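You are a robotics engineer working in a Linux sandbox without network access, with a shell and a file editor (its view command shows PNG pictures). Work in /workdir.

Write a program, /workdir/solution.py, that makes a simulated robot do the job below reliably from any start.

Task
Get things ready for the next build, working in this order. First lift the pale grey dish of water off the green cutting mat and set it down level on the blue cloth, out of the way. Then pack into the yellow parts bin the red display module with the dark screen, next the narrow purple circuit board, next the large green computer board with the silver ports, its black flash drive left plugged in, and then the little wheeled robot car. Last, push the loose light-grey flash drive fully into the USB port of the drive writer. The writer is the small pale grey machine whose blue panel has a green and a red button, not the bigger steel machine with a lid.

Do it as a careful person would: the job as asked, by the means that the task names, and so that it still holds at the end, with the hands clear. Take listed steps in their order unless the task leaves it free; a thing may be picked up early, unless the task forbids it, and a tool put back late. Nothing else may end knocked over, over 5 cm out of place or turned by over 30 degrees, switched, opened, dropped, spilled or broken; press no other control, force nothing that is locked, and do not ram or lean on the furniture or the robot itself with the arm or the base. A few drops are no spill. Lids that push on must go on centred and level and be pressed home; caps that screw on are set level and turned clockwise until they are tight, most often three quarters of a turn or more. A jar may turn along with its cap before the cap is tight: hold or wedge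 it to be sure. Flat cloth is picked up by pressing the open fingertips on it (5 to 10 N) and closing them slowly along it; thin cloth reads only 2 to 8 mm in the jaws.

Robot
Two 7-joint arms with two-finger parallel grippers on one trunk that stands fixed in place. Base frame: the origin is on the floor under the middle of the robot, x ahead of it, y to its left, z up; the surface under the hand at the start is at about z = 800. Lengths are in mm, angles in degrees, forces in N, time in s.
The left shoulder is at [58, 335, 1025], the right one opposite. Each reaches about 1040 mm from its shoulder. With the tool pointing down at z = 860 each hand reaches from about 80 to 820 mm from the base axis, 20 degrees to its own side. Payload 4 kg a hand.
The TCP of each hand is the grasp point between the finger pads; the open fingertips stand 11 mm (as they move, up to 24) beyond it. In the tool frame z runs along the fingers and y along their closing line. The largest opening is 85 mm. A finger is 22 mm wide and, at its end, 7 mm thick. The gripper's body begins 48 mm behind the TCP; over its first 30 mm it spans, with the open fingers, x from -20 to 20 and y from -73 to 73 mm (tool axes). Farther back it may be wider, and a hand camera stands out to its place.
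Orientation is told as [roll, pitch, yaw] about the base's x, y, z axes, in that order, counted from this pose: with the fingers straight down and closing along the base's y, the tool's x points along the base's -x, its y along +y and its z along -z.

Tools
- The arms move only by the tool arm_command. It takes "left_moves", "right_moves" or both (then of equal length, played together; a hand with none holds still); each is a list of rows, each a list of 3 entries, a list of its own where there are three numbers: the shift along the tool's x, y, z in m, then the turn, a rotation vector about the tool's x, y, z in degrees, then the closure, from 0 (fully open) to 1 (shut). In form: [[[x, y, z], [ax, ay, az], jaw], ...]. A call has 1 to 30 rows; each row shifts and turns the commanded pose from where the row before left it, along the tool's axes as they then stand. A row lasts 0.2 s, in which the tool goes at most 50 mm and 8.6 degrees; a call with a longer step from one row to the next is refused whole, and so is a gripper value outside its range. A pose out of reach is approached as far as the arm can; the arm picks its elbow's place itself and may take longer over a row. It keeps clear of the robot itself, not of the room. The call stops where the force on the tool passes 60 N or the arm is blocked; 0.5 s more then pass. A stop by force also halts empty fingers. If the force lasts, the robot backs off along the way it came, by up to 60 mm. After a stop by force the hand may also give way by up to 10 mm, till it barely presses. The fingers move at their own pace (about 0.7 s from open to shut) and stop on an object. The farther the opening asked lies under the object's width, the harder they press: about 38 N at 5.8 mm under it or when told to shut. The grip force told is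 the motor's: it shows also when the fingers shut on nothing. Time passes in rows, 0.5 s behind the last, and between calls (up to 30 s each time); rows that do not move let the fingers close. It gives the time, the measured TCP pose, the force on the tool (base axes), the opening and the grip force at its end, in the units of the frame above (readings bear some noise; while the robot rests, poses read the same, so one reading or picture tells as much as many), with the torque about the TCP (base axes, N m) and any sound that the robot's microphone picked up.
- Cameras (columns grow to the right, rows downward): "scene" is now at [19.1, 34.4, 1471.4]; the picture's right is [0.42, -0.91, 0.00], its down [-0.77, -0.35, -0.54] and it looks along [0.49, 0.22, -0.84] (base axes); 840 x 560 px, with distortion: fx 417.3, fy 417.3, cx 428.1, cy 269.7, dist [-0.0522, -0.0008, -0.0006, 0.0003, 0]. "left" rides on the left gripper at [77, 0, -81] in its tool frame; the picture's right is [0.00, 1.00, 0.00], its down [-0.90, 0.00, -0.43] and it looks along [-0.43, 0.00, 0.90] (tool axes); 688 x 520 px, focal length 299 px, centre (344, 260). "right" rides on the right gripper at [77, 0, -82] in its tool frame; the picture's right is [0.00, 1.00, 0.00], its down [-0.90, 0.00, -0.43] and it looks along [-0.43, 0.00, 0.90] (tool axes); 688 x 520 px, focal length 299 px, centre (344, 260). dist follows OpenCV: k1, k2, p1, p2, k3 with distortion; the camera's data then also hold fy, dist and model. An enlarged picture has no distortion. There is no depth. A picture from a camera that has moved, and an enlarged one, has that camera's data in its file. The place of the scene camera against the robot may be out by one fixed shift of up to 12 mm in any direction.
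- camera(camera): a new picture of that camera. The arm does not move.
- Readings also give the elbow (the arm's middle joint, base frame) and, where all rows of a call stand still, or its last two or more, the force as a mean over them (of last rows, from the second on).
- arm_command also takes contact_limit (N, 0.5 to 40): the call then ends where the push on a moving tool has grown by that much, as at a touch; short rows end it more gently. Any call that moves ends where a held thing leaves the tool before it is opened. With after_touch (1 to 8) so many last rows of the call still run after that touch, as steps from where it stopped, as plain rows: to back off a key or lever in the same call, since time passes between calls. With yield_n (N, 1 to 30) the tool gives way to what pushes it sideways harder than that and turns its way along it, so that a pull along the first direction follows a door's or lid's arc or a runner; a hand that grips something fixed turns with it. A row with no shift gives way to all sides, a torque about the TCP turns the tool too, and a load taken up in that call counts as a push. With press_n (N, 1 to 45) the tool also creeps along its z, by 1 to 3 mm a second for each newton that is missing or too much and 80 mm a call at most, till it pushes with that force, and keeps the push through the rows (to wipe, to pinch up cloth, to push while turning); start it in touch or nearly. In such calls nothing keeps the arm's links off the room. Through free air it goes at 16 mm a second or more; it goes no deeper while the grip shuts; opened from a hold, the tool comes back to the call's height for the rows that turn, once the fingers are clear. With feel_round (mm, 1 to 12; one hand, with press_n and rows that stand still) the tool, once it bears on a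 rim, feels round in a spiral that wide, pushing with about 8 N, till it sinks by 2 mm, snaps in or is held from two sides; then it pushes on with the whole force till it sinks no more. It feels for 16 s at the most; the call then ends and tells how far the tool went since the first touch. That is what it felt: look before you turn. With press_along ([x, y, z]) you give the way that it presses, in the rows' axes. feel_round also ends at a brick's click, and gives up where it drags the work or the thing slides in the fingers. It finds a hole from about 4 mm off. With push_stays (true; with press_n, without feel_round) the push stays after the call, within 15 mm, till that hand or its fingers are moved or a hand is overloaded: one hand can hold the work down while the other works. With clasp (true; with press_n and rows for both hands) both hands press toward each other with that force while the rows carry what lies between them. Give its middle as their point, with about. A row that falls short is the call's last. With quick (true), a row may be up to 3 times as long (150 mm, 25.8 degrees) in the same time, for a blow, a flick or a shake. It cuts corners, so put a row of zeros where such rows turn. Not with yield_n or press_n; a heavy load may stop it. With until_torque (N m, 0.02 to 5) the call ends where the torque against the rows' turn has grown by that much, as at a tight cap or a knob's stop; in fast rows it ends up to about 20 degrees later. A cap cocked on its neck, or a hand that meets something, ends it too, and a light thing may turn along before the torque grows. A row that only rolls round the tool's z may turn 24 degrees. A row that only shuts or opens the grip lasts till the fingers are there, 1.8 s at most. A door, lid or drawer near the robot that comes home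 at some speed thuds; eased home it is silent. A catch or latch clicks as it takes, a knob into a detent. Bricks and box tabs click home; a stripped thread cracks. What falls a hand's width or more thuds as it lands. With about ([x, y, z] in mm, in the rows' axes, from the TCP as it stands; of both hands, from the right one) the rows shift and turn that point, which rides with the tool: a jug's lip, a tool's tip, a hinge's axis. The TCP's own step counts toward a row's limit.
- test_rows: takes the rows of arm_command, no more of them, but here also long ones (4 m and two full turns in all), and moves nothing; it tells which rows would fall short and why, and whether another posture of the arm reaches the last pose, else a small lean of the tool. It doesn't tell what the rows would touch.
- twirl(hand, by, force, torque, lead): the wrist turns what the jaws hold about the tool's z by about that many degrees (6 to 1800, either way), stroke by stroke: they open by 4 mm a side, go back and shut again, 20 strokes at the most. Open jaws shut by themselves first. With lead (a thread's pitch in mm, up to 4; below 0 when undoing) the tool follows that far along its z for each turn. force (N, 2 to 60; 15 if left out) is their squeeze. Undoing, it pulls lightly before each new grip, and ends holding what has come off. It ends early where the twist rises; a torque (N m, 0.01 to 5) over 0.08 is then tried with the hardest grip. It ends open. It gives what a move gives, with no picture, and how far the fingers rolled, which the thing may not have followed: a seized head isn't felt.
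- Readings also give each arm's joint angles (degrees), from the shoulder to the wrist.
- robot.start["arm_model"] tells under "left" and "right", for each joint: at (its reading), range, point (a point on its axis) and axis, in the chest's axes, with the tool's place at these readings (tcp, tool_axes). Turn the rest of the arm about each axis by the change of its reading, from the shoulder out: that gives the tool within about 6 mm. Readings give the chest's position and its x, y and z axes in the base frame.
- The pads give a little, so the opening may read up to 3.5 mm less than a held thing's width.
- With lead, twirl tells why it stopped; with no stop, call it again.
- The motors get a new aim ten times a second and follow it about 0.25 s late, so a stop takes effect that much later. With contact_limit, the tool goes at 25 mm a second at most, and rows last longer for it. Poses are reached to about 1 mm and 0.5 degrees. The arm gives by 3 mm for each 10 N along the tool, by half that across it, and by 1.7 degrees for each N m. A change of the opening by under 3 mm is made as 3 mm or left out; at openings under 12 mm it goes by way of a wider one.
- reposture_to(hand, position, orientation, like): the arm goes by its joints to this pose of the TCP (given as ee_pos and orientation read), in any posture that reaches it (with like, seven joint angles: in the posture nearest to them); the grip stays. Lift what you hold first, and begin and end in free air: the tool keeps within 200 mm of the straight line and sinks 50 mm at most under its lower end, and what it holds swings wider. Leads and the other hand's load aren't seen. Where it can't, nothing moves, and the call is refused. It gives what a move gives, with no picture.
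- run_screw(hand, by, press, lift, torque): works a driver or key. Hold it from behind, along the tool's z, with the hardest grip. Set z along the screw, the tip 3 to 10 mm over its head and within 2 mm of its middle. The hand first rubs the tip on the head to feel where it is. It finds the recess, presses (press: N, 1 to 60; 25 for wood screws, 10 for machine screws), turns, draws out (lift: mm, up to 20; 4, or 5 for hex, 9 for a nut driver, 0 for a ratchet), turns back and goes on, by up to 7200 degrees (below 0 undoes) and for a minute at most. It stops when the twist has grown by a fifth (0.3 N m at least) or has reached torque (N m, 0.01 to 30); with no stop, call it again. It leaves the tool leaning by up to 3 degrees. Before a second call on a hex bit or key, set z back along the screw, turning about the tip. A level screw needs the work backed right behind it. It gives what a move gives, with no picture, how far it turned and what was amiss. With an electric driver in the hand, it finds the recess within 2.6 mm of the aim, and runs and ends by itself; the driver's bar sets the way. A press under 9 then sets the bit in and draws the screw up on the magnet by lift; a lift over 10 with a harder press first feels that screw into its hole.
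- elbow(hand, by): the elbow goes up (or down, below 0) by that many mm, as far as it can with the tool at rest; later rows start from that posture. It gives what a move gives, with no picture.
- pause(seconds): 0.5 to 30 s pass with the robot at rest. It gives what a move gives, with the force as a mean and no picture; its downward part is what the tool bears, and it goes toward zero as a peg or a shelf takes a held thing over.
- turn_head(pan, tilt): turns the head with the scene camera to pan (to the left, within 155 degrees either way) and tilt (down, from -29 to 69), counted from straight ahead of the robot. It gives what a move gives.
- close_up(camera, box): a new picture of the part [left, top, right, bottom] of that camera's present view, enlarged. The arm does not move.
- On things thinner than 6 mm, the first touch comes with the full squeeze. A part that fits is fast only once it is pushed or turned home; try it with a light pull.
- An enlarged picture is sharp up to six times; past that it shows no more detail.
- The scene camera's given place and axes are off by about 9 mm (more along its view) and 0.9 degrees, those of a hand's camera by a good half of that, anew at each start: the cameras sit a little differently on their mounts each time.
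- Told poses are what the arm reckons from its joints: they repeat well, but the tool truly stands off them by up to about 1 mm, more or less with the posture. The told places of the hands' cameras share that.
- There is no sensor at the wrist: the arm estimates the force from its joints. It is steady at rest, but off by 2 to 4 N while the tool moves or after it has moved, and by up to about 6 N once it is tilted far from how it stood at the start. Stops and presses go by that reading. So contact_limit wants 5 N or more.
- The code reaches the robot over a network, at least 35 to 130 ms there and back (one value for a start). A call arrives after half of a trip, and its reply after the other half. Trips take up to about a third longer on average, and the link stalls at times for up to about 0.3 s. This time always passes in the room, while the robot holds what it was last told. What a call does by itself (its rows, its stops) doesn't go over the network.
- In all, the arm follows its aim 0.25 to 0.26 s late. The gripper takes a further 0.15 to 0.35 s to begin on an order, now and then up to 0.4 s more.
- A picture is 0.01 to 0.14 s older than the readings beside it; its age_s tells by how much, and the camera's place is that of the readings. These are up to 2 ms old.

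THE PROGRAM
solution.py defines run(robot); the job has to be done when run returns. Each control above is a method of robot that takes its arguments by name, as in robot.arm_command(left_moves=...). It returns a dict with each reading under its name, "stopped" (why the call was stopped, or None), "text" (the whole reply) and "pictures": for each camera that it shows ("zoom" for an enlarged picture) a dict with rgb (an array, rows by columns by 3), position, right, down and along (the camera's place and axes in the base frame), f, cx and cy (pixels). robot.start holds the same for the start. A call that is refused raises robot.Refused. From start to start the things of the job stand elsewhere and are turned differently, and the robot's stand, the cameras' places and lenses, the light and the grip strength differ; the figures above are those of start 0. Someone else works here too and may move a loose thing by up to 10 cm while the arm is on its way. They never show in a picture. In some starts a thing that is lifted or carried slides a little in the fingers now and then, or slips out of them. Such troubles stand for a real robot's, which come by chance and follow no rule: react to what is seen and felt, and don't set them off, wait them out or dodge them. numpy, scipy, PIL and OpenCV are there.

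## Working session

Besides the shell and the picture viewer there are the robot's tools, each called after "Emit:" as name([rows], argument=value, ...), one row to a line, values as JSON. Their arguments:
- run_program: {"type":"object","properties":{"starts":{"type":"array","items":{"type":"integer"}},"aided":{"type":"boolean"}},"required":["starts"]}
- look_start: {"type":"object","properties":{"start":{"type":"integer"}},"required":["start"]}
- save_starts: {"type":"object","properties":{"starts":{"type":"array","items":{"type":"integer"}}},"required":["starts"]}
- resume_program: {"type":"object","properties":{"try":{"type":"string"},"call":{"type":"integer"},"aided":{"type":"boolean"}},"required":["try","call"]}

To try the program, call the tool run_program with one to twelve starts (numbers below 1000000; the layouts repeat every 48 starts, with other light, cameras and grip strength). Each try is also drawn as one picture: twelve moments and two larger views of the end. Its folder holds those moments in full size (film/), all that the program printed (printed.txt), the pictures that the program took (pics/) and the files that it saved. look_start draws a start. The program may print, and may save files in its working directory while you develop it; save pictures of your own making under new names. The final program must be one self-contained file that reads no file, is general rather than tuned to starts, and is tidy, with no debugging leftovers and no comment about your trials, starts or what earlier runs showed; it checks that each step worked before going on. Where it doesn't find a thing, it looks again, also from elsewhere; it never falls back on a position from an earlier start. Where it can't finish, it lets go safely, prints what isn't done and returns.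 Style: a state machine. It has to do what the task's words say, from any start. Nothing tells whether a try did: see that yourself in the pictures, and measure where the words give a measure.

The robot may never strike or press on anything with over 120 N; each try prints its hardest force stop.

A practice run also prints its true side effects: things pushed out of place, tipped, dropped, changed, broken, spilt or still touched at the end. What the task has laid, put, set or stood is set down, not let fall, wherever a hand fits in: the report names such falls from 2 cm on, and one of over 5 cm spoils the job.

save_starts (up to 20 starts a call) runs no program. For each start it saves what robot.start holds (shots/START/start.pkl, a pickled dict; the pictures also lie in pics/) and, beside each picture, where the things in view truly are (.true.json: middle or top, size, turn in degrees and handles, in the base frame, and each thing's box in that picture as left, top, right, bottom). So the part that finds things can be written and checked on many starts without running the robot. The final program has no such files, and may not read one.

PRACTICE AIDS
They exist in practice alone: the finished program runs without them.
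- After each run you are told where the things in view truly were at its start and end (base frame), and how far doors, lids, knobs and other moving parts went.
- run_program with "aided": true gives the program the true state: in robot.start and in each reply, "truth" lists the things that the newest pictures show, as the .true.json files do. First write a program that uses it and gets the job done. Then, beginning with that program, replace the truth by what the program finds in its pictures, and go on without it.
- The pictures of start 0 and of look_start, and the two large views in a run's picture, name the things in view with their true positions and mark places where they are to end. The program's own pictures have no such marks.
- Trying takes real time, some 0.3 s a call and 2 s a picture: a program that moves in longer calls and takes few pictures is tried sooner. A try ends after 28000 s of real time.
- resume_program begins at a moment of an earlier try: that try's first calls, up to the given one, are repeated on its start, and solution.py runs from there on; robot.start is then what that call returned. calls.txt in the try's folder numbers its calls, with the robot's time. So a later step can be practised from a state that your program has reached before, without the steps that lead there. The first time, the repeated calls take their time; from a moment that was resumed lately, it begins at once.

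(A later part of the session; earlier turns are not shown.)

```bash
cd /workdir; cat src/b_arm.py src/c_space.py
```

```text
# ---------------------------------------------------------------- the arm's kinematics

LINK_RADIUS = 52


class Chain:
    """Joint model of one arm, used to foresee reach, joint limits and where the links go."""

    def __init__(self, model, chest):
        self.at = np.array(model["at"])
        self.limits = np.array(model["range"])
        self.points = apply(chest, model["point"])
        self.axes = unit(np.array(model["axis"]) @ chest[:3, :3].T)
        axes = Rotation.from_matrix(np.array(model["tool_axes"]).T).as_matrix()
        self.tool = chest @ pose(model["tcp"], axes)
        self.shoulder = self.points[1]
        self.hand_length = np.linalg.norm(self.points[5] - self.tool[:3, 3])
        self.span = np.linalg.norm(np.diff(self.points[1:6:2], axis=0), axis=1).sum()
        self.folded = np.linalg.norm(self.forward(np.eye(7)[3] * self.limits[3, 1])[1][5] - self.shoulder)

    def forward(self, joints):
        """Tool pose, and a point on and the direction of each joint axis."""
        moved, points, axes = np.eye(4), [], []
        for point, axis, spin in zip(self.points, self.axes, turn(self.axes * (joints - self.at)[:, None])):
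            points.append(apply(moved, point))
            axes.append(moved[:3, :3] @ axis)
            moved = moved @ pose(point - spin @ point, spin)
        return moved @ self.tool, np.array(points), np.array(axes)

    def track(self, joints, target, rounds=2, raise_elbow=0.0, drift=np.zeros(7)):
        """Smallest joint change that brings the tool to a nearby target; the last two arguments swing the elbow."""
        for _ in range(rounds):
            tool, points, axes = self.forward(joints)
            jacobian = np.vstack([np.cross(axes, tool[:3, 3] - points).T / 300, axes.T])
            error = np.r_[(target[:3, 3] - tool[:3, 3]) / 300,
                          tool[:3, :3] @ np.radians(turn_between(tool, target))]
            solver = jacobian.T @ np.linalg.inv(jacobian @ jacobian.T + 2e-4 * np.eye(6))
            wish = drift + np.r_[np.cross(axes[:3], points[3] - points[:3])[:, 2], np.zeros(4)] * raise_elbow / 400
            change = solver @ error + wish - solver @ jacobian @ wish
            joints = joints + np.degrees(change / max(1.0, np.abs(change).max() / 0.5))
        return joints

    def slack(self, target):
        """How many mm the arm is short of being stretched out or folded up, with the tool at this pose."""
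        reach = np.linalg.norm(target[:3, 3] - self.hand_length * target[:3, 2] - self.shoulder)
        return min(self.span - reach, reach - self.folded - 10)

    def leeway(self, joints):
        """Degrees to the nearest joint limit; the elbow's stretch is judged by slack instead."""
        room = np.minimum(joints - self.limits[:, 0], self.limits[:, 1] - joints)
        room[[0, 2, 4, 6]] -= 12
        room[3] = self.limits[3, 1] - joints[3]
        return room.min()

    def posture(self, target):
        """Joint angles for a tool pose with the elbow up, or None where there are none."""
        if self.slack(target) < 4:
            return None
        joints = self.track(np.array([0.0, 35, 0, 70, 0, 70, 0]), target, 12)
        joints = self.track(self.track(joints, target, 12, raise_elbow=0.8), target)
        options = []
        for flip_shoulder, flip_wrist in itertools.product((0, 1), repeat=2):
            option = joints + 180 * np.array([flip_shoulder, 0, flip_shoulder, 0, flip_wrist, 0, flip_wrist])
            option[[1, 5]] *= [1 - 2 * flip_shoulder, 1 - 2 * flip_wrist]
            options.append((option + 180) % 360 - 180)
        joints = max(options, key=lambda q: 3 * min(self.leeway(q), 15) - 0.1 * np.abs(q[[0, 2, 4]]).sum())
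        for _ in range(10):
            if abs(joints[6]) > 158:
                joints = self.track(self.track(joints, target, 1, drift=-0.3 * np.sign(joints) * np.eye(7)[6]), target)
        tool = self.forward(joints)[0]
        reached = distance(tool, target) < 3 and angle(tool, target) < 1
        return joints if reached and self.leeway(joints) > 0 else None


# ---------------------------------------------------------------- the robot

class Link:
    """The robot, and the newest readings it gave."""

    def __init__(self, robot):
        self.robot = robot
        self.start = robot.start
        self.readings = dict(robot.start)
        self.sounds = []

    def call(self, name, **arguments):
        try:
            reply = getattr(self.robot, name)(**arguments)
        except self.robot.Refused as refusal:
            raise Trouble(f"{name} was refused: {refusal}") from refusal
        self.readings.update(reply)
        self.sounds += [line for line in reply["text"].splitlines() if line.startswith("heard")]
        return reply


class Camera:
    """A camera; one that rides on an arm is placed by the tool's reading, so that the two always agree."""

    def __init__(self, link, name, arm=None):
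        self.link, self.name, self.arm = link, name, arm
        self.correction = np.eye(4)
        self.whole = View(link.start["pictures"][name])
        self.mount = inverse(arm.pose) @ self.whole.told if arm else None

    def placed(self, view):
        if self.arm:
            view.told = self.arm.pose @ self.mount
        view.pose = view.told @ self.correction
        return view

    def picture(self):
        self.whole = View(self.link.call("camera", camera=self.name)["pictures"][self.name])
        return self.placed(copy.copy(self.whole))

    def close_up(self, points):
        """An enlarged picture of the part of the view that holds these points."""
        size = np.array(self.whole.rgb.shape[1::-1])
        pixels = self.placed(self.whole).project(points)
        low, high = np.clip(pixels.min(axis=0), 0, size), np.clip(pixels.max(axis=0), 0, size)
        half = size / 2 * np.clip(((high - low) / size).max(), 1 / 6, 0.95)
        middle = np.clip((low + high) / 2, half, size - half)
        box = [int(round(v)) for v in (*(middle - half), *(middle + half))]
        return self.placed(View(self.link.call("close_up", camera=self.name, box=box)["pictures"]["zoom"]))


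class Arm:
    def __init__(self, link, side):
        self.link, self.side = link, side
        self.sign = 1 if side == "left" else -1
        chest = pose(link.readings["chest position"], np.array(link.readings["chest axes"]).T)
        self.chain = Chain(link.readings["arm_model"][side], chest)
        self.camera = Camera(link, side, self)
        self.closure = 0.0

    def read(self, name):
        return np.array(self.link.readings[f"{self.side}_{name}"], float)

    @property
    def pose(self):
        axes = Rotation.from_euler("xyz", self.read("orientation"), degrees=True).as_matrix()
        return pose(self.read("ee_pos"), axes @ FINGERS_DOWN)

    @property
    def joints(self):
        return self.read("joint angles")

    @property
    def width(self):
        return float(self.read("gripper_width"))

    def send(self, rows, **options):
        """Play rows of (shift in mm, turn in degrees); tells why they were stopped, if they were."""
        rows = [[[float(v) / 1000 for v in shift], [float(v) for v in spin], self.closure] for shift, spin in rows]
        for first in range(0, len(rows), 30):
            reply = self.link.call("arm_command", **{f"{self.side}_moves": rows[first:first + 30]}, **options)
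            if reply["stopped"]:
                return reply["stopped"]
        return None

    def follow(self, poses, rest=2, **options):
        rows = [(apply(inverse(a), b[:3, 3]), turn_between(a, b)) for a, b in zip([self.pose, *poses], poses)]
        return self.send(rows + [(np.zeros(3), np.zeros(3))] * rest, **options)

    def line(self, target, step=40, step_deg=8, **options):
        return self.follow(blend(self.pose, target, step, step_deg), **options)

    def set_width(self, width):
        self.closure = float(np.clip(1 - width / 85, 0, 1))
        self.follow([], rest=4)
        return self.width

    def reposture(self, target, joints):
        orientation = Rotation.from_matrix(target[:3, :3] @ FINGERS_DOWN).as_euler("xyz", degrees=True)
        return self.link.call("reposture_to", hand=self.side, position=target[:3, 3].tolist(),
                              orientation=orientation.tolist(), like=joints.tolist())["stopped"]

    def bulk(self):
        """Blocks round the hand and the links, for the other arm to keep clear of."""
        points = self.chain.forward(self.joints)[1][[1, 3, 5]]
        blocks = [Block(self.pose, (-20, 20), (-73, 73), (-100, 24)), Block(self.pose, (-53, 96), (-48, 48), (-320, -83))]
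        for start, end in zip(points, points[1:]):
            blocks.append(Block(square_to(start, end - start), (0, 0), (0, 0), (-40, np.linalg.norm(end - start) + 40), LINK_RADIUS))
        return blocks

    def facing(self, point, axes, span):
        """The tool pose with these axes whose camera looks straight at a point from a distance."""
        return pose(point - axes @ apply(self.camera.mount, (0, 0, span)), axes)

# ---------------------------------------------------------------- free space

class Block:
    """A box given by its bounds in a frame; `rounding` widens it like a cylinder about its z."""

    def __init__(self, frame, xs, ys, zs, rounding=0.0):
        bounds = np.sort([xs, ys, zs], axis=1)
        self.pose = frame @ pose(bounds.mean(axis=1))
        self.half = np.diff(bounds, axis=1)[:, 0] / 2
        self.rounding = rounding

    def gaps(self, points):
        """Signed distances of points from the block."""
        out = np.abs(apply(inverse(self.pose), points)) - self.half
        level = np.linalg.norm(np.maximum(out[..., :2], 0), axis=-1) + np.minimum(out[..., :2].max(axis=-1), 0)
        level, tall = level - self.rounding, out[..., 2]
        return np.hypot(np.maximum(level, 0), np.maximum(tall, 0)) + np.minimum(np.maximum(level, tall), 0)

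    def crossed(self, origin, points):
        """Which of the straight lines from the origin to the points pass through the block."""
        start = apply(inverse(self.pose), origin)
        way = apply(inverse(self.pose), points) - start
        half = self.half + [self.rounding + 1, self.rounding + 1, 1]
        bounds = np.sort([(side * half - start) / np.where(way == 0, 1e-9, way) for side in (-1, 1)], axis=0)
        return np.maximum(bounds[0].max(axis=1), 0) < np.minimum(bounds[1].min(axis=1), 1)

    def outline(self, spacing):
        """Points along the block's edges."""
        if self.rounding:
            around = np.linspace(0, 2 * np.pi, 16, endpoint=False)
            heights = np.linspace(-self.half[2], self.half[2], int(self.half[2] / spacing) + 2)
            return apply(self.pose, [(self.rounding * np.cos(a), self.rounding * np.sin(a), z)
                                     for a in around for z in heights])
        points = []
        for axis in range(3):
            ticks = [(-h, h) for h in self.half]
            ticks[axis] = np.linspace(-self.half[axis], self.half[axis], int(2 * self.half[axis] / spacing) + 2)
            points.extend(itertools.product(*ticks))
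        return apply(self.pose, np.unique(points, axis=0))


def fingertip(width):
    """How far the fingertips stand beyond the TCP at an opening."""
    return float(np.interp(width, [0, 17, 34, 59, 72, 85], [24, 23.8, 22.7, 18.8, 15.5, 11]))


def hand_blocks(width, frame=np.eye(4)):
    """The gripper with its cameras, at an opening; the two pads come first."""
    tip, inner = fingertip(width), width / 2
    blocks = [Block(frame, (-11, 11), (s * inner, s * (inner + 7)), (tip - 38, tip)) for s in (1, -1)]
    for s in (1, -1):
        low, high = np.array([s * (inner + 24), tip - 55]), np.array([s * (56 + 0.05 * width), -64 - 0.32 * width])
        link = frame @ pose((0, *low), turn((np.degrees(np.arctan2(low[0] - high[0], high[1] - low[1])), 0, 0)))
        blocks += [Block(frame, (-9, 9), (s * (inner + 7), s * (inner + 13)), (tip - 46, tip - 6)),
                   Block(frame, (-19, 19), (s * inner, s * (inner + 22)), (tip - 75, tip - 44)),
                   Block(link, (-14, 14), (-6, 6), (-6, np.linalg.norm(high - low) + 6))]
    camera = frame @ pose((77, 0, -84), turn((0, -25.5, 0)))
    return blocks + [Block(frame, (-20, 20), (-42, 42), (-105, -50)),
                     Block(frame, (-53, -30), (-15, 15), (-122, -83)),
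                     Block(camera, (-13, 13), (-14, 14), (-29, -4)),
                     Block(frame, (37, 70), (-6, 6), (-128, -103)),
                     Block(frame, (30, 78), (-48, 48), (-168, -136)),
                     Block(frame, (0, 0), (0, 0), (-250, -100), rounding=38)]


def outline(blocks, spacing):
    return np.vstack([block.outline(spacing) for block in blocks])


def gap(blocks, points):
    return min((block.gaps(points).min() for block in blocks), default=np.inf)


class Pilot:
    """Takes one arm from pose to pose by routes that were checked against the room."""

    TRUNK = [Block(np.eye(4), (-300, 90), (-210, 210), (0, 1150)), Block(np.eye(4), (-300, 90), (-150, 150), (0, 1650))]

    def __init__(self, arm, room):
        self.arm, self.room = arm, room
        self.load = np.zeros((0, 3))
        self.keep_level = False
        self.dead_ends = []

    def body(self, width=None):
        """Points on the hand with its load, or on the bare hand at another opening."""
        if width:
            return outline(hand_blocks(width), 25)
        return np.vstack([self.body(self.arm.width + 1), self.load])

    def clearance(self, joints, body, blocks):
        """The least gap to these blocks; near the trunk, where the arm keeps its links clear by itself, it is only narrow."""
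        tool, points, _ = self.arm.chain.forward(joints)
        links = np.vstack([np.linspace(points[3], points[5], 8), np.linspace(points[5], points[6], 4)[1:-1]])
        return min(gap(blocks + self.TRUNK, apply(tool, body)), gap(blocks, links) - LINK_RADIUS,
                   max(gap(self.TRUNK, links) - LINK_RADIUS, 6))

    def rehearse(self, joints, poses):
        """The joints at each of these poses in turn, as far as the arm can follow them."""
        chain = self.arm.chain
        least = min(-3.0, chain.leeway(joints) - 1)
        for target in poses:
            joints = chain.track(joints, target, 3)
            tool = chain.forward(joints)[0]
            if distance(tool, target) > 4 or angle(tool, target) > 2 or chain.leeway(joints) < least:
                return
            yield joints

    def stage(self, axes):
        """A pose with these axes in the open, in front of the arm's shoulder."""
        wrist = np.array([330.0, self.arm.sign * 300, 1100 - 260 * min(axes[2, 2], 0)])
        return pose(wrist + self.arm.chain.hand_length * axes[:, 2], axes)

    def detours(self, start, goal):
        """Pairs of poses over the start and the goal, ever higher and nearer to the shoulder."""
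        yield start, goal
        top = max(start[2, 3], goal[2, 3])
        for back, rise in ((0, 0), (0, 50), (60, 30), (60, 100), (0, 130), (130, 0), (130, 60), (130, 160), (220, 0),
                           (220, 100), (220, 180)):
            yield [shifted(p, (top + rise - p[2, 3]) * UP + back * np.clip(p[0, 3] / 300 - 1, 0, 1)
                           * unit((self.arm.chain.shoulder - p[:3, 3]) * [1, 1, 0])) for p in (start, goal)]

    def routes(self, start, goal, postures):
        """Lists of waypoints, the plainest first; the middle part is straight in space or in the joints."""
        for over in self.detours(start, goal):
            yield [start, *over, goal]
            if angle(start, goal) > 30:
                ends = [[q, *self.rehearse(q, blend(p, o, 40, 8))][-1] for q, p, o in zip(postures, (start, goal), over)]
                swing = [self.arm.chain.forward(q)[0] for q in np.linspace(*ends, 8)[1:-1]]
                yield [start, over[0], *swing, over[1], goal]
        for rise in (40, 120):
            yield [start, shifted(start, rise * UP), self.stage(start[:3, :3]), self.stage(goal[:3, :3]),
                   shifted(goal, rise * UP), goal]

    def route(self, goal, step, step_deg):
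        """Row poses of the plainest roomy way to the goal, or else of the least narrow one; None where there is none."""
        joints, final = self.arm.joints, self.arm.chain.posture(goal)
        if final is None:
            return None
        body, blocks = self.body(), self.room.obstacles(self.arm)
        at_ends = min(self.clearance(q, body, blocks) for q in (joints, final)) - 2
        best, widest = None, min(4, at_ends - 3)
        for waypoints in self.routes(self.arm.pose, goal, (joints, final)):
            poses = [p for a, b in zip(waypoints, waypoints[1:]) if a is not b for p in blend(a, b, step, step_deg)]
            rooms = list(itertools.takewhile(lambda room: room > widest,
                                             (self.clearance(q, body, blocks) for q in self.rehearse(joints, poses))))
            if len(rooms) == len(poses):
                best, widest = poses, min(rooms)
                if widest >= min(18, at_ends):
                    break
        return best

    def travel(self, goal, step=40, step_deg=8):
        """Follow a clear route to the goal; tells whether there was one."""
        way = self.route(goal, step, step_deg)
        stopped = way and self.arm.follow(way)
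        if stopped:
            raise Trouble(f"the {self.arm.side} arm was stopped on its way: {stopped}")
        return way is not None

    def unwind(self):
        """Go into the open and there, by the joints, into the arm's plainest posture."""
        arm = self.arm
        if not any(self.travel(self.stage(turn((0, 0, yaw)) @ arm.pose[:3, :3])) for yaw in (0, 45, -45, 90, -90)):
            raise Trouble(f"the {arm.side} arm finds no way into the open")
        home = self.stage(tool_axes(180))
        if arm.reposture(home, arm.chain.posture(home)):
            raise Trouble(f"the {arm.side} arm cannot change its posture")

    def go(self, goal, step=40, step_deg=8):
        arm, unwound = self.arm, self.keep_level
        for _ in range(4):
            if self.travel(goal, step, step_deg):
                if distance(arm.pose, goal) < 4 and angle(arm.pose, goal) < 2:
                    return
            elif not unwound:
                self.unwind()
                unwound = True
            else:
                break
        self.dead_ends.append(goal)
        raise Trouble(f"the {arm.side} arm finds no clear way")

    def comfort(self, target, margin=12, width=None, alone=False):
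        """How far from its limits the arm stands at a pose, from 0 (it cannot) to 1; alone, the other arm is ignored."""
        chain = self.arm.chain
        joints = chain.posture(target)
        if (joints is None or any(distance(target, end) < 15 and angle(target, end) < 8 for end in self.dead_ends)
                or self.clearance(joints, self.body(width), self.room.obstacles(None if alone else self.arm)) < margin):
            return 0.0
        return min(chain.slack(target) / 50, chain.leeway(joints) / 15, 1.0)

    @property
    def wound_up(self):
        plain = self.arm.chain.posture(self.arm.pose)
        return plain is not None and np.abs(self.arm.joints - plain).max() > 70

    def park(self):
        """Wait beside the head camera's view, in a plain posture."""
        arm = self.arm
        place = pose((270, arm.sign * 540, 1090), tool_axes(180))
        if distance(arm.pose, place) > 5 or angle(arm.pose, place) > 3:
            self.go(place)
        if self.wound_up:
            arm.reposture(place, arm.chain.posture(place))
```

```bash
cd /workdir; cat src/f_things.py src/g_hand.py
```

```text
# ---------------------------------------------------------------- the things and the room

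FLOOR, RIM = 4.0, 125.0
PORT_ON_WRITER, PORT_SURE = pose((-35.6, -30.4, 43)), 0.35
DRIVE_AXIS = pose((0, 0, 3.5))
DRIVE_RESTS = [pose((0, 0, height), turn((roll, 0, 0))) @ inverse(DRIVE_AXIS)
               for roll, height in ((0, 3.5), (90, 8.5), (180, 3.5), (270, 8.5))]

Grip = collections.namedtuple("Grip", "pose width opening release")
Spot = collections.namedtuple("Spot", "pose room height")


def grip(x, y, lowest, width, opening, yaw, tilt=0, rest=np.eye(4)):
    """A hold from above on a thing that lies as `rest` says; tilt raises the camera's side of the hand."""
    axes = turn((0, 0, yaw)) @ turn((0, tilt, 0)) @ FINGERS_DOWN
    tip = np.array([x, y, lowest + 11 * abs(np.sin(np.radians(tilt)))])
    return Grip(inverse(rest) @ pose(tip - fingertip(width) * axes[:, 2], axes), width, opening, opening)


def drive_grip(x, lean, roll):
    """A hold of the drive in mid air; lean is the angle between the fingers and the way the plug points."""
    width = 7 if roll % 180 else 17
    axes = turn((roll, 0, 0)) @ turn((0, lean - 90, 0)) @ FINGERS_DOWN
    return Grip(DRIVE_AXIS @ pose((x, 0, 0) - (fingertip(width) - 6) * axes[:, 2], axes), width, width + 16, width + 8)


PLUG_END_GRIPS = [drive_grip(13, 90, roll) for roll in (0, 180)]
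TAIL_GRIPS = [drive_grip(x, lean, roll) for x, lean in ((-15, 65), (-15, 55), (-15, 72), (-15, 45), (-18, 51), (-15, 30))
              for roll in (0, 180, 90, 270)]


class Thing:
    """Something to be found: its look, its bulk, the ways to hold it, where it goes and its last known pose."""

    def __init__(self, name, shape, solids=(), grips=(), goal=None, berths=(), sure=0.4, rests=(np.eye(4),)):
        self.name, self.shape, self.solids, self.grips = name, shape, solids, grips
        self.goal, self.berths, self.sure, self.rests = goal, berths, sure, rests
        self.points = outline(self.blocks(np.eye(4)), 8) if solids else shape.points
        self.pose = None

    @property
    def rest(self):
        """The way of lying that is nearest to the pose."""
        return max(self.rests, key=lambda rest: (self.pose @ inverse(rest))[2, 2])

    @property
    def stance(self):
        """The frame that the thing lies on, without a tilt that is too slight to be told from none."""
        frame = self.pose @ inverse(self.rest)
        return levelled(frame) if slant(frame) < 4 else frame

    @property
    def settled(self):
        return self.stance @ self.rest

    @property
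    def tops(self):
        """Points on the upper side, for judging how near a finger may come."""
        return apply(self.pose, np.vstack([self.shape.points, self.shape.spots]))

    def accept(self, fit, share=1.0):
        """Take a fit's pose for the thing's if it is rated well enough; tells whether it is."""
        if fit.rating > share * self.sure:
            self.pose = fit.pose
        return fit.rating > share * self.sure

    def blocks(self, place):
        return [Block(place, *bounds) for bounds in self.solids]

    def surroundings(self, place, margin=20):
        return apply(place, self.points * (1 + margin / self.shape.radius))


def bin_walls(place):
    """The bin's walls as blocks; the rear one is as thick as its ledge."""
    front = place @ pose((0, -110.5, FLOOR), turn((2.2, 0, 0)))
    walls = [Block(place, (-75, 75), (104, 118), (0, RIM)), Block(front, (-75, 75), (-6, 0), (0, 62))]
    for s in (-1, 1):
        side = place @ pose((s * 68, 0, FLOOR), turn((0, s * 2.2, 0)))
        walls += [Block(side, (0, s * 7), (-118, 118), (0, RIM - FLOOR)),
                  Block(front, (s * 63, s * 75), (-6, 0), (0, RIM - FLOOR))]
    return walls


def make_things():
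    """A berth is (place along the bin, roll of the hand away from the nearer end wall)."""
    cloth = Thing("blue cloth", CLOTH)
    box = Thing("parts bin", BIN, [((-76, 76), (-118, 118), (0, RIM + 1))], sure=0.3)
    writer = Thing("drive writer", WRITER, [((-65, 65), (-74, 74), (0, 35)), ((-65, 65), (3, 74), (0, 78)),
                                            ((-46, -25), (-37, -24), (0, 43))], sure=0.38)
    dish = Thing("dish of water", DISH, [((-43, 43), (-62.5, 62.5), (0, 32))],
                 [grip(s * 41.5, 0, 13, 2.5, 24, yaw) for s in (-1, 1) for yaw in (90, -90)], cloth)
    display = Thing("display module", DISPLAY, [((-43, 43), (-25, 25), (0, 12.5))],
                    [grip(x, 1, 2, 50, 56, yaw, tilt) for x in (0, 12, 24, 26, 28, 30, 32, 34) for yaw in (0, 180)
                     for tilt in (14, 22)], box, berths=[(57, 18)])
    purple = Thing("purple circuit board", PURPLE_BOARD,
                   [((-33, 27), (-14.2, 14.2), (0, 14.6)), ((27, 33), (-11, 11), (0, 11))],
                   [grip(x, 0, 2.5, 28.4, 37, yaw, tilt) for x in (-10, 0, 10) for yaw in (0, 180)
                    for tilt in (14, 22)], box, berths=[(-81, -24)])
    green = Thing("green computer board", GREEN_BOARD,
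                  [((-46.2, 40.6), (-28.4, 28.4), (0, 2)), ((-44, 22), (-30, 27.7), (0, 11)),
                   ((22, 44), (-24.5, 26.6), (0, 18)), ((44, 78), (-8, 10), (9, 18))],
                  [grip(34, 1, 4, 51, 62, yaw, tilt) for yaw in (0, 180) for tilt in (14, 22)], box, berths=[(-16, 0)])
    car = Thing("robot car", CAR, [((-66, 66), (-50, 50), (8, 14)), ((10, 57), (-62.5, 62.5), (0, 14)),
                                   ((-46.5, -8.5), (-62.5, 62.5), (0, 38)), ((-2, 52), (-28, 40), (14, 30))],
                [grip(x, 6, 14.5, 68, 78, yaw, tilt) for x in (12, 22) for yaw in (0, 180) for tilt in (6, 12)],
                box, berths=[(16, 0), (16, 4), (16, -4)], sure=0.3)
    drive = Thing("flash drive", DRIVE, [((-23, 11), (-8.5, 8.5), (0, 7)), ((11, 23), (-6, 6), (1.2, 5.8))],
                  [grip(x, 0, 0.5, width, width + 16, yaw, tilt, rest) for rest, width in zip(DRIVE_RESTS, (17, 7, 17, 7))
                   for x in (13, -11) for yaw, tilt in ((0, 0), (0, -10), (0, -20), (0, -30), (180, 0), (180, 30))],
                  writer, sure=0.42, rests=DRIVE_RESTS)
    return types.SimpleNamespace(mat=Thing("cutting mat", MAT, sure=0.25), cloth=cloth, bin=box, writer=writer, dish=dish,
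                                 display=display, purple=purple, green=green, car=car, drive=drive)


class Room:
    """What the arms keep clear of. The bench's fixed furniture is placed by the cutting mat."""

    CLUTTER = 45.0

    def __init__(self, things):
        self.things = things
        self.arms = []

    def furniture(self):
        mat = self.things.mat.pose
        if mat is None:
            return [Block(np.eye(4), (100, 1200), (-1200, 1200), (0, BENCH + 150))]
        return [Block(mat, (111, 111), (56, 56), (418, 600), rounding=48),
                Block(mat, (165, 600), (-1000, 1000), (490, 600)),
                Block(mat, (300, 600), (86, 1000), (0, 500)),
                Block(mat, (175, 600), (-1000, -230), (0, 190)),
                Block(mat, (170, 600), (190, 1000), (0, 190)),
                Block(mat, (-130, 600), (330, 1000), (0, 130)),
                Block(mat, (-40, 600), (-1000, -320), (0, 56))]

    def obstacles(self, arm=None):
        """Furniture, clutter, bin and writer; for an arm, also the other arm."""
        blocks = self.furniture() + [Block(np.eye(4), (100, 1200), (-1200, 1200), (0, BENCH + self.CLUTTER))]
        for thing in (self.things.bin, self.things.writer):
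            if thing.pose is not None:
                blocks += thing.blocks(thing.pose)
        return blocks + [block for other in self.arms if arm and other is not arm for block in other.bulk()]


# ---------------------------------------------------------------- looking and handling

def patch(centre, half):
    """Corners of a square patch of the bench, with room for what stands on it."""
    return np.array([(centre[0] + x, centre[1] + y, BENCH + z) for x in (-half, half) for y in (-half, half) for z in (0, 60)])


class Hand:
    """An arm with its pilot, and what it holds."""

    HOVER = 70.0
    CALIBRATION = [(0, 20, 0, 300, 0, 0), (0, 20, 0, 400, -40, 110), (-80, 20, 0, 260, -20, 0),
                   (-80, 35, -50, 330, 0, 0), (0, 40, 0, 300, 30, -60), (80, 30, 40, 280, 0, 30),
                   (80, 15, 0, 360, -60, 0), (0, 8, 0, 230, -20, 0)]

    def __init__(self, link, side, room):
        self.arm = Arm(link, side)
        self.pilot = Pilot(self.arm, room)
        self.room = room
        room.arms.append(self.arm)
        self.held = self.grip = self.refuge = None

    def tour(self, centre):
        """Pictures of one spot from many sides and distances."""
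        arm, views = self.arm, []
        for yaw, lean, toward, span, dx, dy in self.CALIBRATION:
            axes = tool_axes(180 + arm.sign * yaw, lean, arm.sign * toward)
            target = arm.facing(centre + [dx, arm.sign * dy, 0], axes, span)
            if self.pilot.comfort(target):
                self.pilot.go(target)
                views.append(arm.camera.picture())
        if len(views) < 5:
            raise Trouble(f"the {arm.side} hand cannot look round the mat")
        return views

    def blocks(self):
        return hand_blocks(self.arm.width, self.arm.pose)

    def look(self, points):
        view = self.arm.camera.close_up(points)
        view.screens = self.blocks()[:8]
        return view

    def look_past_load(self, points):
        view = self.look(points)
        view.screens += self.held.blocks(self.load_pose)
        return view

    def lookout(self, centre, span, lean, aside=0.0, roll=0.0):
        """A tool pose from which the camera faces a point, along the line from the shoulder or turned aside from it."""
        toward = aside + np.degrees(np.arctan2(*(centre - self.arm.chain.shoulder)[1::-1]))
        return self.arm.facing(centre, tool_axes(180 + toward + roll, lean, toward), span)

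    def look_from_above(self, points, span):
        """Go where the camera has these points in view, as steeply as reach allows; None where it cannot."""
        centre = (points.min(axis=0) + points.max(axis=0)) / 2
        for extra, lean in itertools.product((0, 80), (25, 15, 35, 45, 55, 0)):
            target = self.lookout(centre, span + extra, lean)
            if self.pilot.comfort(target, width=85) > 0.2:
                self.arm.set_width(85)
                self.pilot.go(target)
                return self.look(points)
        return None

    def look_at_load(self, holder, beside=np.zeros((0, 3))):
        """Go where the camera sees the other hand's load from the side, and the points beside it; None where it cannot."""
        place, writer = holder.load_pose, self.room.things.writer
        screens = holder.blocks() + [Block(writer.pose, (-65, 65), (4, 74), (0, 77))]
        points = np.vstack([apply(place, holder.held.points), beside])
        centre, options = (points.min(axis=0) + points.max(axis=0)) / 2, []
        for stand in itertools.product((220, 290, 360), range(10, 86, 15), range(-100, 101, 20), (0, 90, 180, 270)):
            target = self.lookout(centre, *stand)
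            eye = apply(target, self.arm.camera.mount[:3, 3])
            sight = unit(eye - centre)
            sideways, broadside = abs(sight @ holder.arm.pose[:3, 1]), abs(sight @ place[:3, 2])
            if sideways > 0.5 and broadside > 0.3 and sight[2] > 0.33 and self.arm.chain.slack(target) > 20:
                seen = 1 - np.any([block.crossed(eye, points) for block in screens], axis=0).mean()
                effort = stand[0] / 900 + angle(pose(axes=tool_axes(180)), target) / 500
                options.append((2 * seen + sideways + min(broadside, 0.5) - effort, target))
        targets = (target for _, target in sorted(options, key=lambda option: -option[0]) if self.pilot.comfort(target, 20) > 0.4)
        if not any(self.pilot.travel(target) for target in itertools.islice(targets, 5)):
            return None
        view = self.look(centre + 1.2 * (points - centre) + 14 * unit(points - centre))
        view.screens += screens
        return view

    # ------------------------------------------------------------ holding

    @property
    def load_pose(self):
        return self.arm.pose @ inverse(self.grip.pose)

    @property
    def loaded(self):
        return self.held is not None and self.arm.width > max(0.5 * self.grip.width, self.grip.width - 8)

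    @property
    def pinch(self):
        return self.arm.pose @ pose((0, 0, fingertip(self.arm.width) - 5))

    def take_hold(self, thing, hold, place=None):
        """Note what the fingers hold; with its measured place, the grip is corrected to suit."""
        self.held, self.grip = thing, hold if place is None else hold._replace(pose=inverse(place) @ self.arm.pose)
        self.pilot.load = apply(inverse(self.grip.pose), thing.points[::3])
        self.pilot.keep_level = thing is self.room.things.dish

    def close_on(self, hold):
        """Shut the fingers; tells whether they found the grip's width between them, and opens them again if not."""
        found = max(-5, -hold.width / 2) < self.arm.set_width(0) - hold.width < 3
        if not found:
            self.arm.set_width(hold.opening)
        return found

    def let_go(self):
        self.held.pose = self.load_pose
        self.arm.set_width(self.grip.release)
        self.held = self.grip = None
        self.pilot.load, self.pilot.keep_level = np.zeros((0, 3)), False

    def feel_hold(self):
        if not self.loaded:
            raise Trouble(f"the {self.held.name} has left the fingers")

    def check_hold(self):
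        """Measure with the hand's own camera how the thing sits in the fingers; it may have swung between the pads."""
        self.feel_hold()
        thing, expected, pinch = self.held, self.load_pose, self.pinch
        view = self.look(thing.surroundings(expected, 12))
        best = None
        for swing in (0, 12, -12, 25, -25, 40, -40):
            frame = nudged(pinch, (0, 0, 0, 0, swing, 0)) @ inverse(pinch) @ expected
            found = thing.shape.find(view, frame, 12, turns=6, play=(20, 3, 8, 3, 12, 3), pivot=pinch)
            if best is None or found.rating > 1.2 * best.rating:
                best = found
            if best.rating > thing.sure:
                break
        if best.rating < 0.6 * thing.sure:
            raise Trouble(f"the {thing.name} is not made out in the fingers")
        self.take_hold(thing, self.grip, best.pose)

    def check_hold_in(self, view):
        """Measure in a view from the side how the thing sits in the fingers; tells whether it was made out."""
        thing, expected = self.held, self.load_pose
        side = np.sign(apply(inverse(self.arm.pose), view.pose[:3, 3])[1])
        frame = square_to(expected[:3, 3], side * self.arm.pose[:3, 1])
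        found = thing.shape.find(view, frame, 18, 45, inverse(frame) @ expected, (20, 0.1, 20, 0.3, 60, 0.3), self.pinch)
        if found.rating > 0.6 * thing.sure:
            self.take_hold(thing, self.grip, found.pose)
        return found.rating > 0.6 * thing.sure

    # ------------------------------------------------------------ short moves

    def creep(self, target, slow=12.0):
        """Move to the target, slowly over the last stretch, or until a touch; tells how many mm are left."""
        arm = self.arm
        length = distance(arm.pose, target)
        near = shifted(target, (arm.pose[:3, 3] - target[:3, 3]) * min(1.0, slow / max(length, 1e-6)))
        arm.follow((blend(arm.pose, near, 5, 1) if length > slow else []) + blend(near, target, 1.5, 1), contact_limit=6)
        return distance(arm.pose, target)

    def retreat(self, offset, step=15):
        """Move straight by an offset, slowly at first."""
        start = self.arm.pose
        near = shifted(start, offset * min(1.0, 12 / np.linalg.norm(offset)))
        self.arm.follow(blend(start, near, 4, 1) + blend(near, shifted(start, offset), step, 1))

    def withdraw(self):
        """Rise out of the bin or the clutter, then wait out of the head camera's way."""
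        if self.held and not self.loaded:
            self.let_go()
        body, blocks = apply(self.arm.pose, self.pilot.body()), self.room.obstacles()
        height = next((h for h in range(0, 200, 20) if gap(blocks, body + h * UP) > 5), 0)
        if height:
            self.retreat(height * UP)
        if self.held:
            self.pilot.go(self.refuge, 12, 2)
        else:
            self.pilot.park()
```

```bash
cd /workdir; sed -n 1,330p src/h_job.py
```

```text
# ---------------------------------------------------------------- finding things on the bench

class Scout:
    """Keeps the things' poses up to date, with the head camera and, where that fails, the hands' cameras."""

    def __init__(self, link, things, hands):
        self.things, self.hands = things, hands
        self.head = Camera(link, "scene")
        self.decoys = []
        self.covers = {}

    def overview(self, points):
        view = self.head.close_up(points)
        for hand in self.hands:
            view.screens += hand.arm.bulk() + (hand.held.blocks(hand.load_pose) if hand.held else [])
        return view

    def search(self, thing, look, centre, half=150):
        """Search a patch of the bench, then look closely at the best matches."""
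        view = look(patch(centre, half + 0.7 * thing.shape.radius))
        view.screens += self.decoys
        frame, fits = upright(centre[0], centre[1], BENCH + (4 if thing.grips else 0), 0), []
        for rest in thing.rests[:2]:
            found = thing.shape.find(view, frame, half, rest=rest, play=SLIDING)
            if found.rating > 0.5 * thing.sure:
                closer = look(thing.surroundings(found.pose, 25))
                found = thing.shape.find(closer, levelled(found.pose @ inverse(rest)), 20, rest=rest, play=SLIDING)
            fits.append(found)
        return thing.accept(most_likely(fits))

    def search_by_hand(self, thing, centre):
        for hand in sorted(self.hands, key=lambda hand: -hand.arm.sign * centre[1]):
            if not hand.held and hand.look_from_above(patch(centre, 150), 330):
                found = self.search(thing, hand.look, centre)
                hand.pilot.park()
                return found
        return False

    def locate(self, thing, hint=None):
        """Look round the hint or the last known place, then farther and farther from it."""
        hint = (thing.pose[:3, 3] if hint is None else hint)[:2]
        grid = sorted(itertools.product((330, 590, 850), (-390, -130, 130, 390)), key=lambda c: np.linalg.norm(c - hint))
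        for centres in ([hint], grid[:4], grid[4:]):
            if any(self.search(thing, self.overview, centre) for centre in centres):
                return True
            if any(self.search_by_hand(thing, centre) for centre in centres[:4]):
                return True
        return False

    def require(self, thing, hint=None):
        if not self.locate(thing, hint):
            raise Trouble(f"the {thing.name} is not to be seen")

    def refit(self, thing, view, half=25, turns=12, play=STANDING, share=1.0):
        """Find the thing again near its known pose; tells whether it is there."""
        return thing.accept(thing.shape.find(view, thing.stance, half, turns, thing.rest, play), share)

    def pinpoint(self, thing, view):
        """Find the thing in a hand's view; it may lie on something, and so be nearer to the head than it seemed."""
        stance = thing.stance
        sight = self.head.whole.told[:3, 3] - stance[:3, 3]
        fits = []
        for height in (0, 12, 25, 40, 55):
            frame = shifted(stance, height * sight / sight[2])
            fits += [thing.shape.find(view, frame, 25, 12, rest) for rest in thing.rests[:2]]
            if most_likely(fits).rating > 1.2 * thing.sure:
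                break
        return thing.accept(most_likely(fits))

    def gauge(self, thing):
        """Measure a thing that was found from afar with a free hand's camera, from straight above."""
        for hand in sorted(self.hands, key=lambda hand: -hand.arm.sign * thing.pose[1, 3]):
            view = not hand.held and hand.look_from_above(thing.surroundings(thing.pose, 30), 330)
            if view:
                found = self.refit(thing, view, play=(99, 99, 1, 0.1, 0.1, 99))
                hand.pilot.park()
                if found:
                    return

    def colours_round(self, frame):
        """The head camera's view and colours of a grid on the bench, and which of its cells show."""
        ticks = np.arange(-340, 341, 4.0)
        grid = apply(frame, [(x, y, 0) for x in ticks for y in ticks])
        view = self.overview(grid)
        colours = sample(cv2.GaussianBlur(view.rgb, (0, 0), 1.2), view.project(grid))[:, 0].astype(float)
        return view, colours.reshape(len(ticks), -1, 3), view.shows(grid).reshape(len(ticks), -1)

    def mark_goal(self, goal, hint=None):
        """Find a goal, and note where its colour is seen so that a later move of it shows."""
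        self.require(goal, hint)
        if goal is self.things.bin:
            self.gauge(goal)
        goal.pose = levelled(goal.pose)
        if goal is not self.things.writer:
            view, colours, shown = self.colours_round(goal.pose)
            colour = np.median(sample(view.rgb, view.project(apply(goal.pose, goal.shape.spots)))[:, 0], axis=0)
            covered = ~shown | (colour_gaps(colours, colour)[0] < 0.22)
            self.covers[goal.name] = goal.pose, colour, cv2.dilate(covered.astype(np.uint8), np.ones((3, 3), np.uint8)) > 0

    def check_goal(self, goal):
        """The cloth's or the bin's colour must not be seen where it was not before."""
        frame, colour, covered = self.covers[goal.name]
        _, colours, shown = self.colours_round(frame)
        tint, light = colour_gaps(colours, colour)
        fresh = shown & ~covered & (tint < 0.13) & (np.abs(light) < 0.8)
        log('   fresh', fresh.sum(), cv2.erode(fresh.astype(np.uint8), np.ones((2, 2), np.uint8)).sum(), 'shown', shown.sum(), 'covered', covered.sum()) #dev
        if cv2.erode(fresh.astype(np.uint8), np.ones((2, 2), np.uint8)).sum() > 15:
            raise Trouble(f"the {goal.name} is no longer where it was")

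    def free_places(self, thing):
        """Bare places on the bench in front of the mat, with room for the thing and the fingers."""
        radius = thing.shape.radius + 25
        others = [other for other in vars(self.things).values() if other not in (thing, self.things.mat)]
        view = self.overview(patch(apply(self.things.mat.pose, (-200, 0, 0)), 280))
        for x, y in itertools.product((-170 - radius, -120, -280), (0, 70, -70, 140, -140)):
            frame = upright(*apply(self.things.mat.pose, (x, y, 0))[:2], BENCH, 0)
            flat = tones(cv2.medianBlur(view.flatten(frame, radius, 0.4)[0], 5))
            bare = np.percentile(np.linalg.norm(flat - np.median(flat, axis=(0, 1)), axis=2), 99) < 16
            if bare and all(gap(other.blocks(other.pose), frame[:3, 3] + 10 * UP) > radius for other in others):
                yield frame


# ---------------------------------------------------------------- choosing hand, grip and place

NOWHERE = -100.0


class Planner:
    """Rates grips and places by the room they leave and the reach they spare."""

    def __init__(self, things, room, hands, errands):
        self.things, self.room, self.hands, self.errands = things, room, hands, errands
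        self.berths = {}

    def other(self, hand):
        return self.hands[hand is self.hands[0]]

    def neighbours(self, thing, place):
        return [other for other in self.errands if other is not thing
                and distance(other.pose, place) < thing.shape.radius + other.shape.radius + 20]

    def finger_room(self, thing, place, hold):
        blocks = hand_blocks(hold.opening, place @ hold.pose)
        room = min((gap(blocks[:8], other.tops) for other in self.neighbours(thing, place)), default=np.inf)
        walls = bin_walls(self.things.bin.pose) + self.things.writer.blocks(self.things.writer.pose)
        return min(room, gap(walls, outline(blocks, 15)))

    def ease(self, hand, place, hold, height):
        """Up to 2, how easily the arm stands at a pose and above it; None where it cannot."""
        target = place @ hold.pose
        comfort = hand.arm.chain.slack(target) / 50
        if comfort > 0.15:
            comfort = min(comfort, hand.pilot.comfort(shifted(target, height * UP), 4, hold.release, alone=True))
        return 2 - 6 * (1 - comfort) ** 2 if comfort > 0.15 else None

    def stowings(self, thing, hold):
        """Poses of the thing in the bin's frame, each with the room that it and the hand have there."""
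        key = (thing.name, hold.pose.tobytes())
        if key not in self.berths:
            walls = bin_walls(np.eye(4))
            points = np.vstack([thing.points, outline(hand_blocks(hold.opening, hold.pose), 10)])
            self.berths[key] = []
            for (along, roll), yaw in itertools.product(thing.berths, (0, 180)):
                place = pose((0, along, 0), turn((roll, 0, 0)) @ turn((0, 0, yaw)))
                place[2, 3] = FLOOR - apply(place, points)[:, 2].min()
                shifts = np.arange(-36, 37, 2.0)
                rooms = np.min([wall.gaps(apply(place, points) + shifts[:, None, None] * [1, 0, 0]) for wall in walls], axis=0)
                best = np.argmax(np.minimum(rooms, 15).min(axis=1) + 0.1 * np.minimum(rooms, 15).mean(axis=1))
                self.berths[key].append((shifted(place, (shifts[best], 0, 0)), rooms[best].min()))
        return self.berths[key]

    def seats(self, port, hold):
        """The drive fully in the port, either way round."""
        for yaw in (90, -90):
            place = port @ upright(0, 0, 0, yaw) @ pose((0, 0, 11), turn((0, 90, 0))) @ inverse(DRIVE_AXIS)
            yield Spot(place, gap(self.room.obstacles(), outline(hand_blocks(hold.release, place @ hold.pose), 10)), 30)

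    def spots(self, thing, hold):
        goal = thing.goal
        if goal is self.things.cloth:
            return [Spot(upright(goal.pose[0, 3] + ahead, goal.pose[1, 3], BENCH + 3.5, heading(thing.pose) + yaw),
                         5 - abs(yaw) / 150 - ahead / 25, Hand.HOVER) for ahead in (0, 15) for yaw in range(-135, 181, 45)]
        if goal is self.things.bin:
            return [Spot(goal.pose @ place, room, RIM + 14) for place, room in self.stowings(thing, hold)]
        return self.seats(goal.pose @ PORT_ON_WRITER, hold)

    def best_spot(self, hand, hold, spots):
        """The best of these spots for a hand with this grip, after its merit; None where none will do."""
        options = [(min(spot.room, 5) + ease, spot) for spot in spots
                   if spot.room > 1 and (ease := self.ease(hand, spot.pose, hold, spot.height)) is not None]
        return max(options, key=lambda option: option[0], default=None)

    def meeting(self, giver, given, taken):
        """A pose of the drive between the arms at which both hands reach their grips, or None."""
        taker = self.other(giver)
        fingers = np.array([given.pose[:3, 2], taken.pose[:3, 2], given.pose[:3, 0]])
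        for height, dip, x in itertools.product((980, 1050), (45, 20, 70, 0), (500, 580)):
            ahead = turn((0, dip, 0))[:, 0]
            ways = [ahead - [0, hand.arm.sign, 0] for hand in (giver, taker)] + [ahead]
            axes = Rotation.align_vectors(ways, fingers, [1, 1, 0.01])[0].as_matrix()
            place = pose((x, self.things.mat.pose[1, 3], height), axes)
            if all(hand.pilot.comfort(place @ hold.pose, 20, hold.opening, alone=True) > 0.5
                   for hand, hold in ((giver, given), (taker, taken))):
                return place
        return None

    @staticmethod
    def room_between(given, taken):
        """How near two hands come that hold the drive in these grips."""
        return min(gap(hand_blocks(given.width, given.pose), outline(hand_blocks(width, taken.pose), 6))
                   for width in (taken.width, taken.opening))

    def onward_grip(self, giver, given, relays=1):
        """The grip in which the other hand best takes over the drive, after its merit; None where there is none."""
        taker, drive, options = self.other(giver), self.things.drive, []
        for taken in TAIL_GRIPS + PLUG_END_GRIPS * relays:
            if self.room_between(given, taken) > 1.5:
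                if any(taken is other for other in TAIL_GRIPS):
                    found = self.best_spot(taker, taken, self.spots(drive, taken))
                else:
                    found = self.onward_grip(taker, taken, 0)
                if found:
                    options.append((found[0] - 1.5 - 0.05 * len(options), taken))
        options.sort(key=lambda option: -option[0])
        return next((option for option in options if self.meeting(giver, given, option[1]) is not None), None)

    def outlook(self, hand, thing, hold):
        """The merit of the best way to the goal from this grip."""
        found = self.best_spot(hand, hold, self.spots(thing, hold))
        if found is None and thing is self.things.drive:
            found = self.onward_grip(hand, hold)
        return found[0] if found else NOWHERE

    def picks(self, thing, place):
        """The hands and grips that can lift the thing from a pose, the best first; those that lead nowhere come last."""
        options = []
        for hand, hold in itertools.product(self.hands, [hold for hold in thing.grips if points_down(place @ hold.pose)]):
            room = self.finger_room(thing, place, hold)
            if room > -1 and (ease := self.ease(hand, place, hold, Hand.HOVER)) is not None:
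                options.append((2 * min(room, 4) + ease + self.outlook(hand, thing, hold), hand, hold))
        return sorted(options, key=lambda option: -option[0])


# ---------------------------------------------------------------- the job

class Job:
    """The state machine: each state does one step, checks it, and names the next state."""

    MOST_TROUBLES, MOST_STEPS = 10, 70

    def __init__(self, robot):
        self.link = Link(robot)
        self.things = things = make_things()
        self.room = Room(things)
        self.hands = [Hand(self.link, side, self.room) for side in ("left", "right")]
        self.errands = [things.dish, things.display, things.purple, things.green, things.car, things.drive]
        self.scout = Scout(self.link, things, self.hands)
        self.planner = Planner(things, self.room, self.hands, self.errands)
        self.hand = self.hold = None
        self.prepared = False
        self.begin_errand()

    def begin_errand(self):
        self.troubles = self.steps = 0
        self.delivered = False
        self.forget()

    def forget(self):
        """Give the places that were found wanting another chance."""
        self.mirages, self.fumbles, self.scout.decoys = [], [], []
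        for hand in self.hands:
            hand.pilot.dead_ends = []

    @property
    def thing(self):
        return self.errands[0]

    def run(self):
        state = self.survey
        while state:
            self.steps += 1
            if self.troubles > self.MOST_TROUBLES or self.steps > self.MOST_STEPS:
                state = self.give_up
            try:
                state = state()
            except (Trouble, ValueError, cv2.error) as trouble:
                print(f"{state.__name__}: {trouble}")
                self.troubles += 1
                state = None if state == self.give_up else self.recover

    # ------------------------------------------------------------ getting to know the bench

    def survey(self):
        things, head = self.things, self.scout.head
        for hand in self.hands:
            hand.pilot.park()
        self.link.call("turn_head", pan=(0, 8, -8)[self.troubles % 3], tilt=55)
        view = head.picture()
        for thing, turns in ((things.mat, 90), (things.bin, 180)):
            found = thing.shape.find(view, upright(560, 0, BENCH, 0), (380, 450), turns, play=(99, 99, 15, 1, 1, 99))
            if found.rating < 0.5 * thing.sure:
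                raise Trouble(f"the {thing.name} is not to be seen")
            thing.pose = upright(*found.pose[:2, 3], BENCH, heading(found.pose))
        return self.calibrate

    def calibrate(self):
        mat, head = self.things.mat, self.scout.head
        frame = upright(*apply(mat.pose, (-74, 0, 5)), 0)
        overview = head.close_up(patch(frame[:3, 3], 190))
        for hand in self.hands:
            hand.arm.camera.correction, head.correction = calibrate(hand.tour(frame[:3, 3]), overview, frame)
            hand.pilot.park()
        mat.pose = levelled(mat.shape.find(head.picture(), mat.pose, 40, turns=6, play=SLIDING).pose)
        return self.take_stock

    def take_stock(self):
        """Find every thing; the search for each begins in the part of the bench where such a thing is kept."""
        things = self.things
        self.scout.mark_goal(things.bin)
        self.scout.mark_goal(things.cloth, apply(things.mat.pose, (-280, 280, 0)))
        for thing, hint in ((things.writer, (250, -70)), (things.dish, (-50, 110)), (things.car, (0, 110)),
                            (things.display, (0, -30)), (things.purple, (0, -30)), (things.green, (0, -30)),
                            (things.drive, (50, -260))):
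            self.scout.require(thing, apply(things.mat.pose, (*hint, 0)))
        self.prepared = True
        return self.plan

    # ------------------------------------------------------------ moving one thing
```

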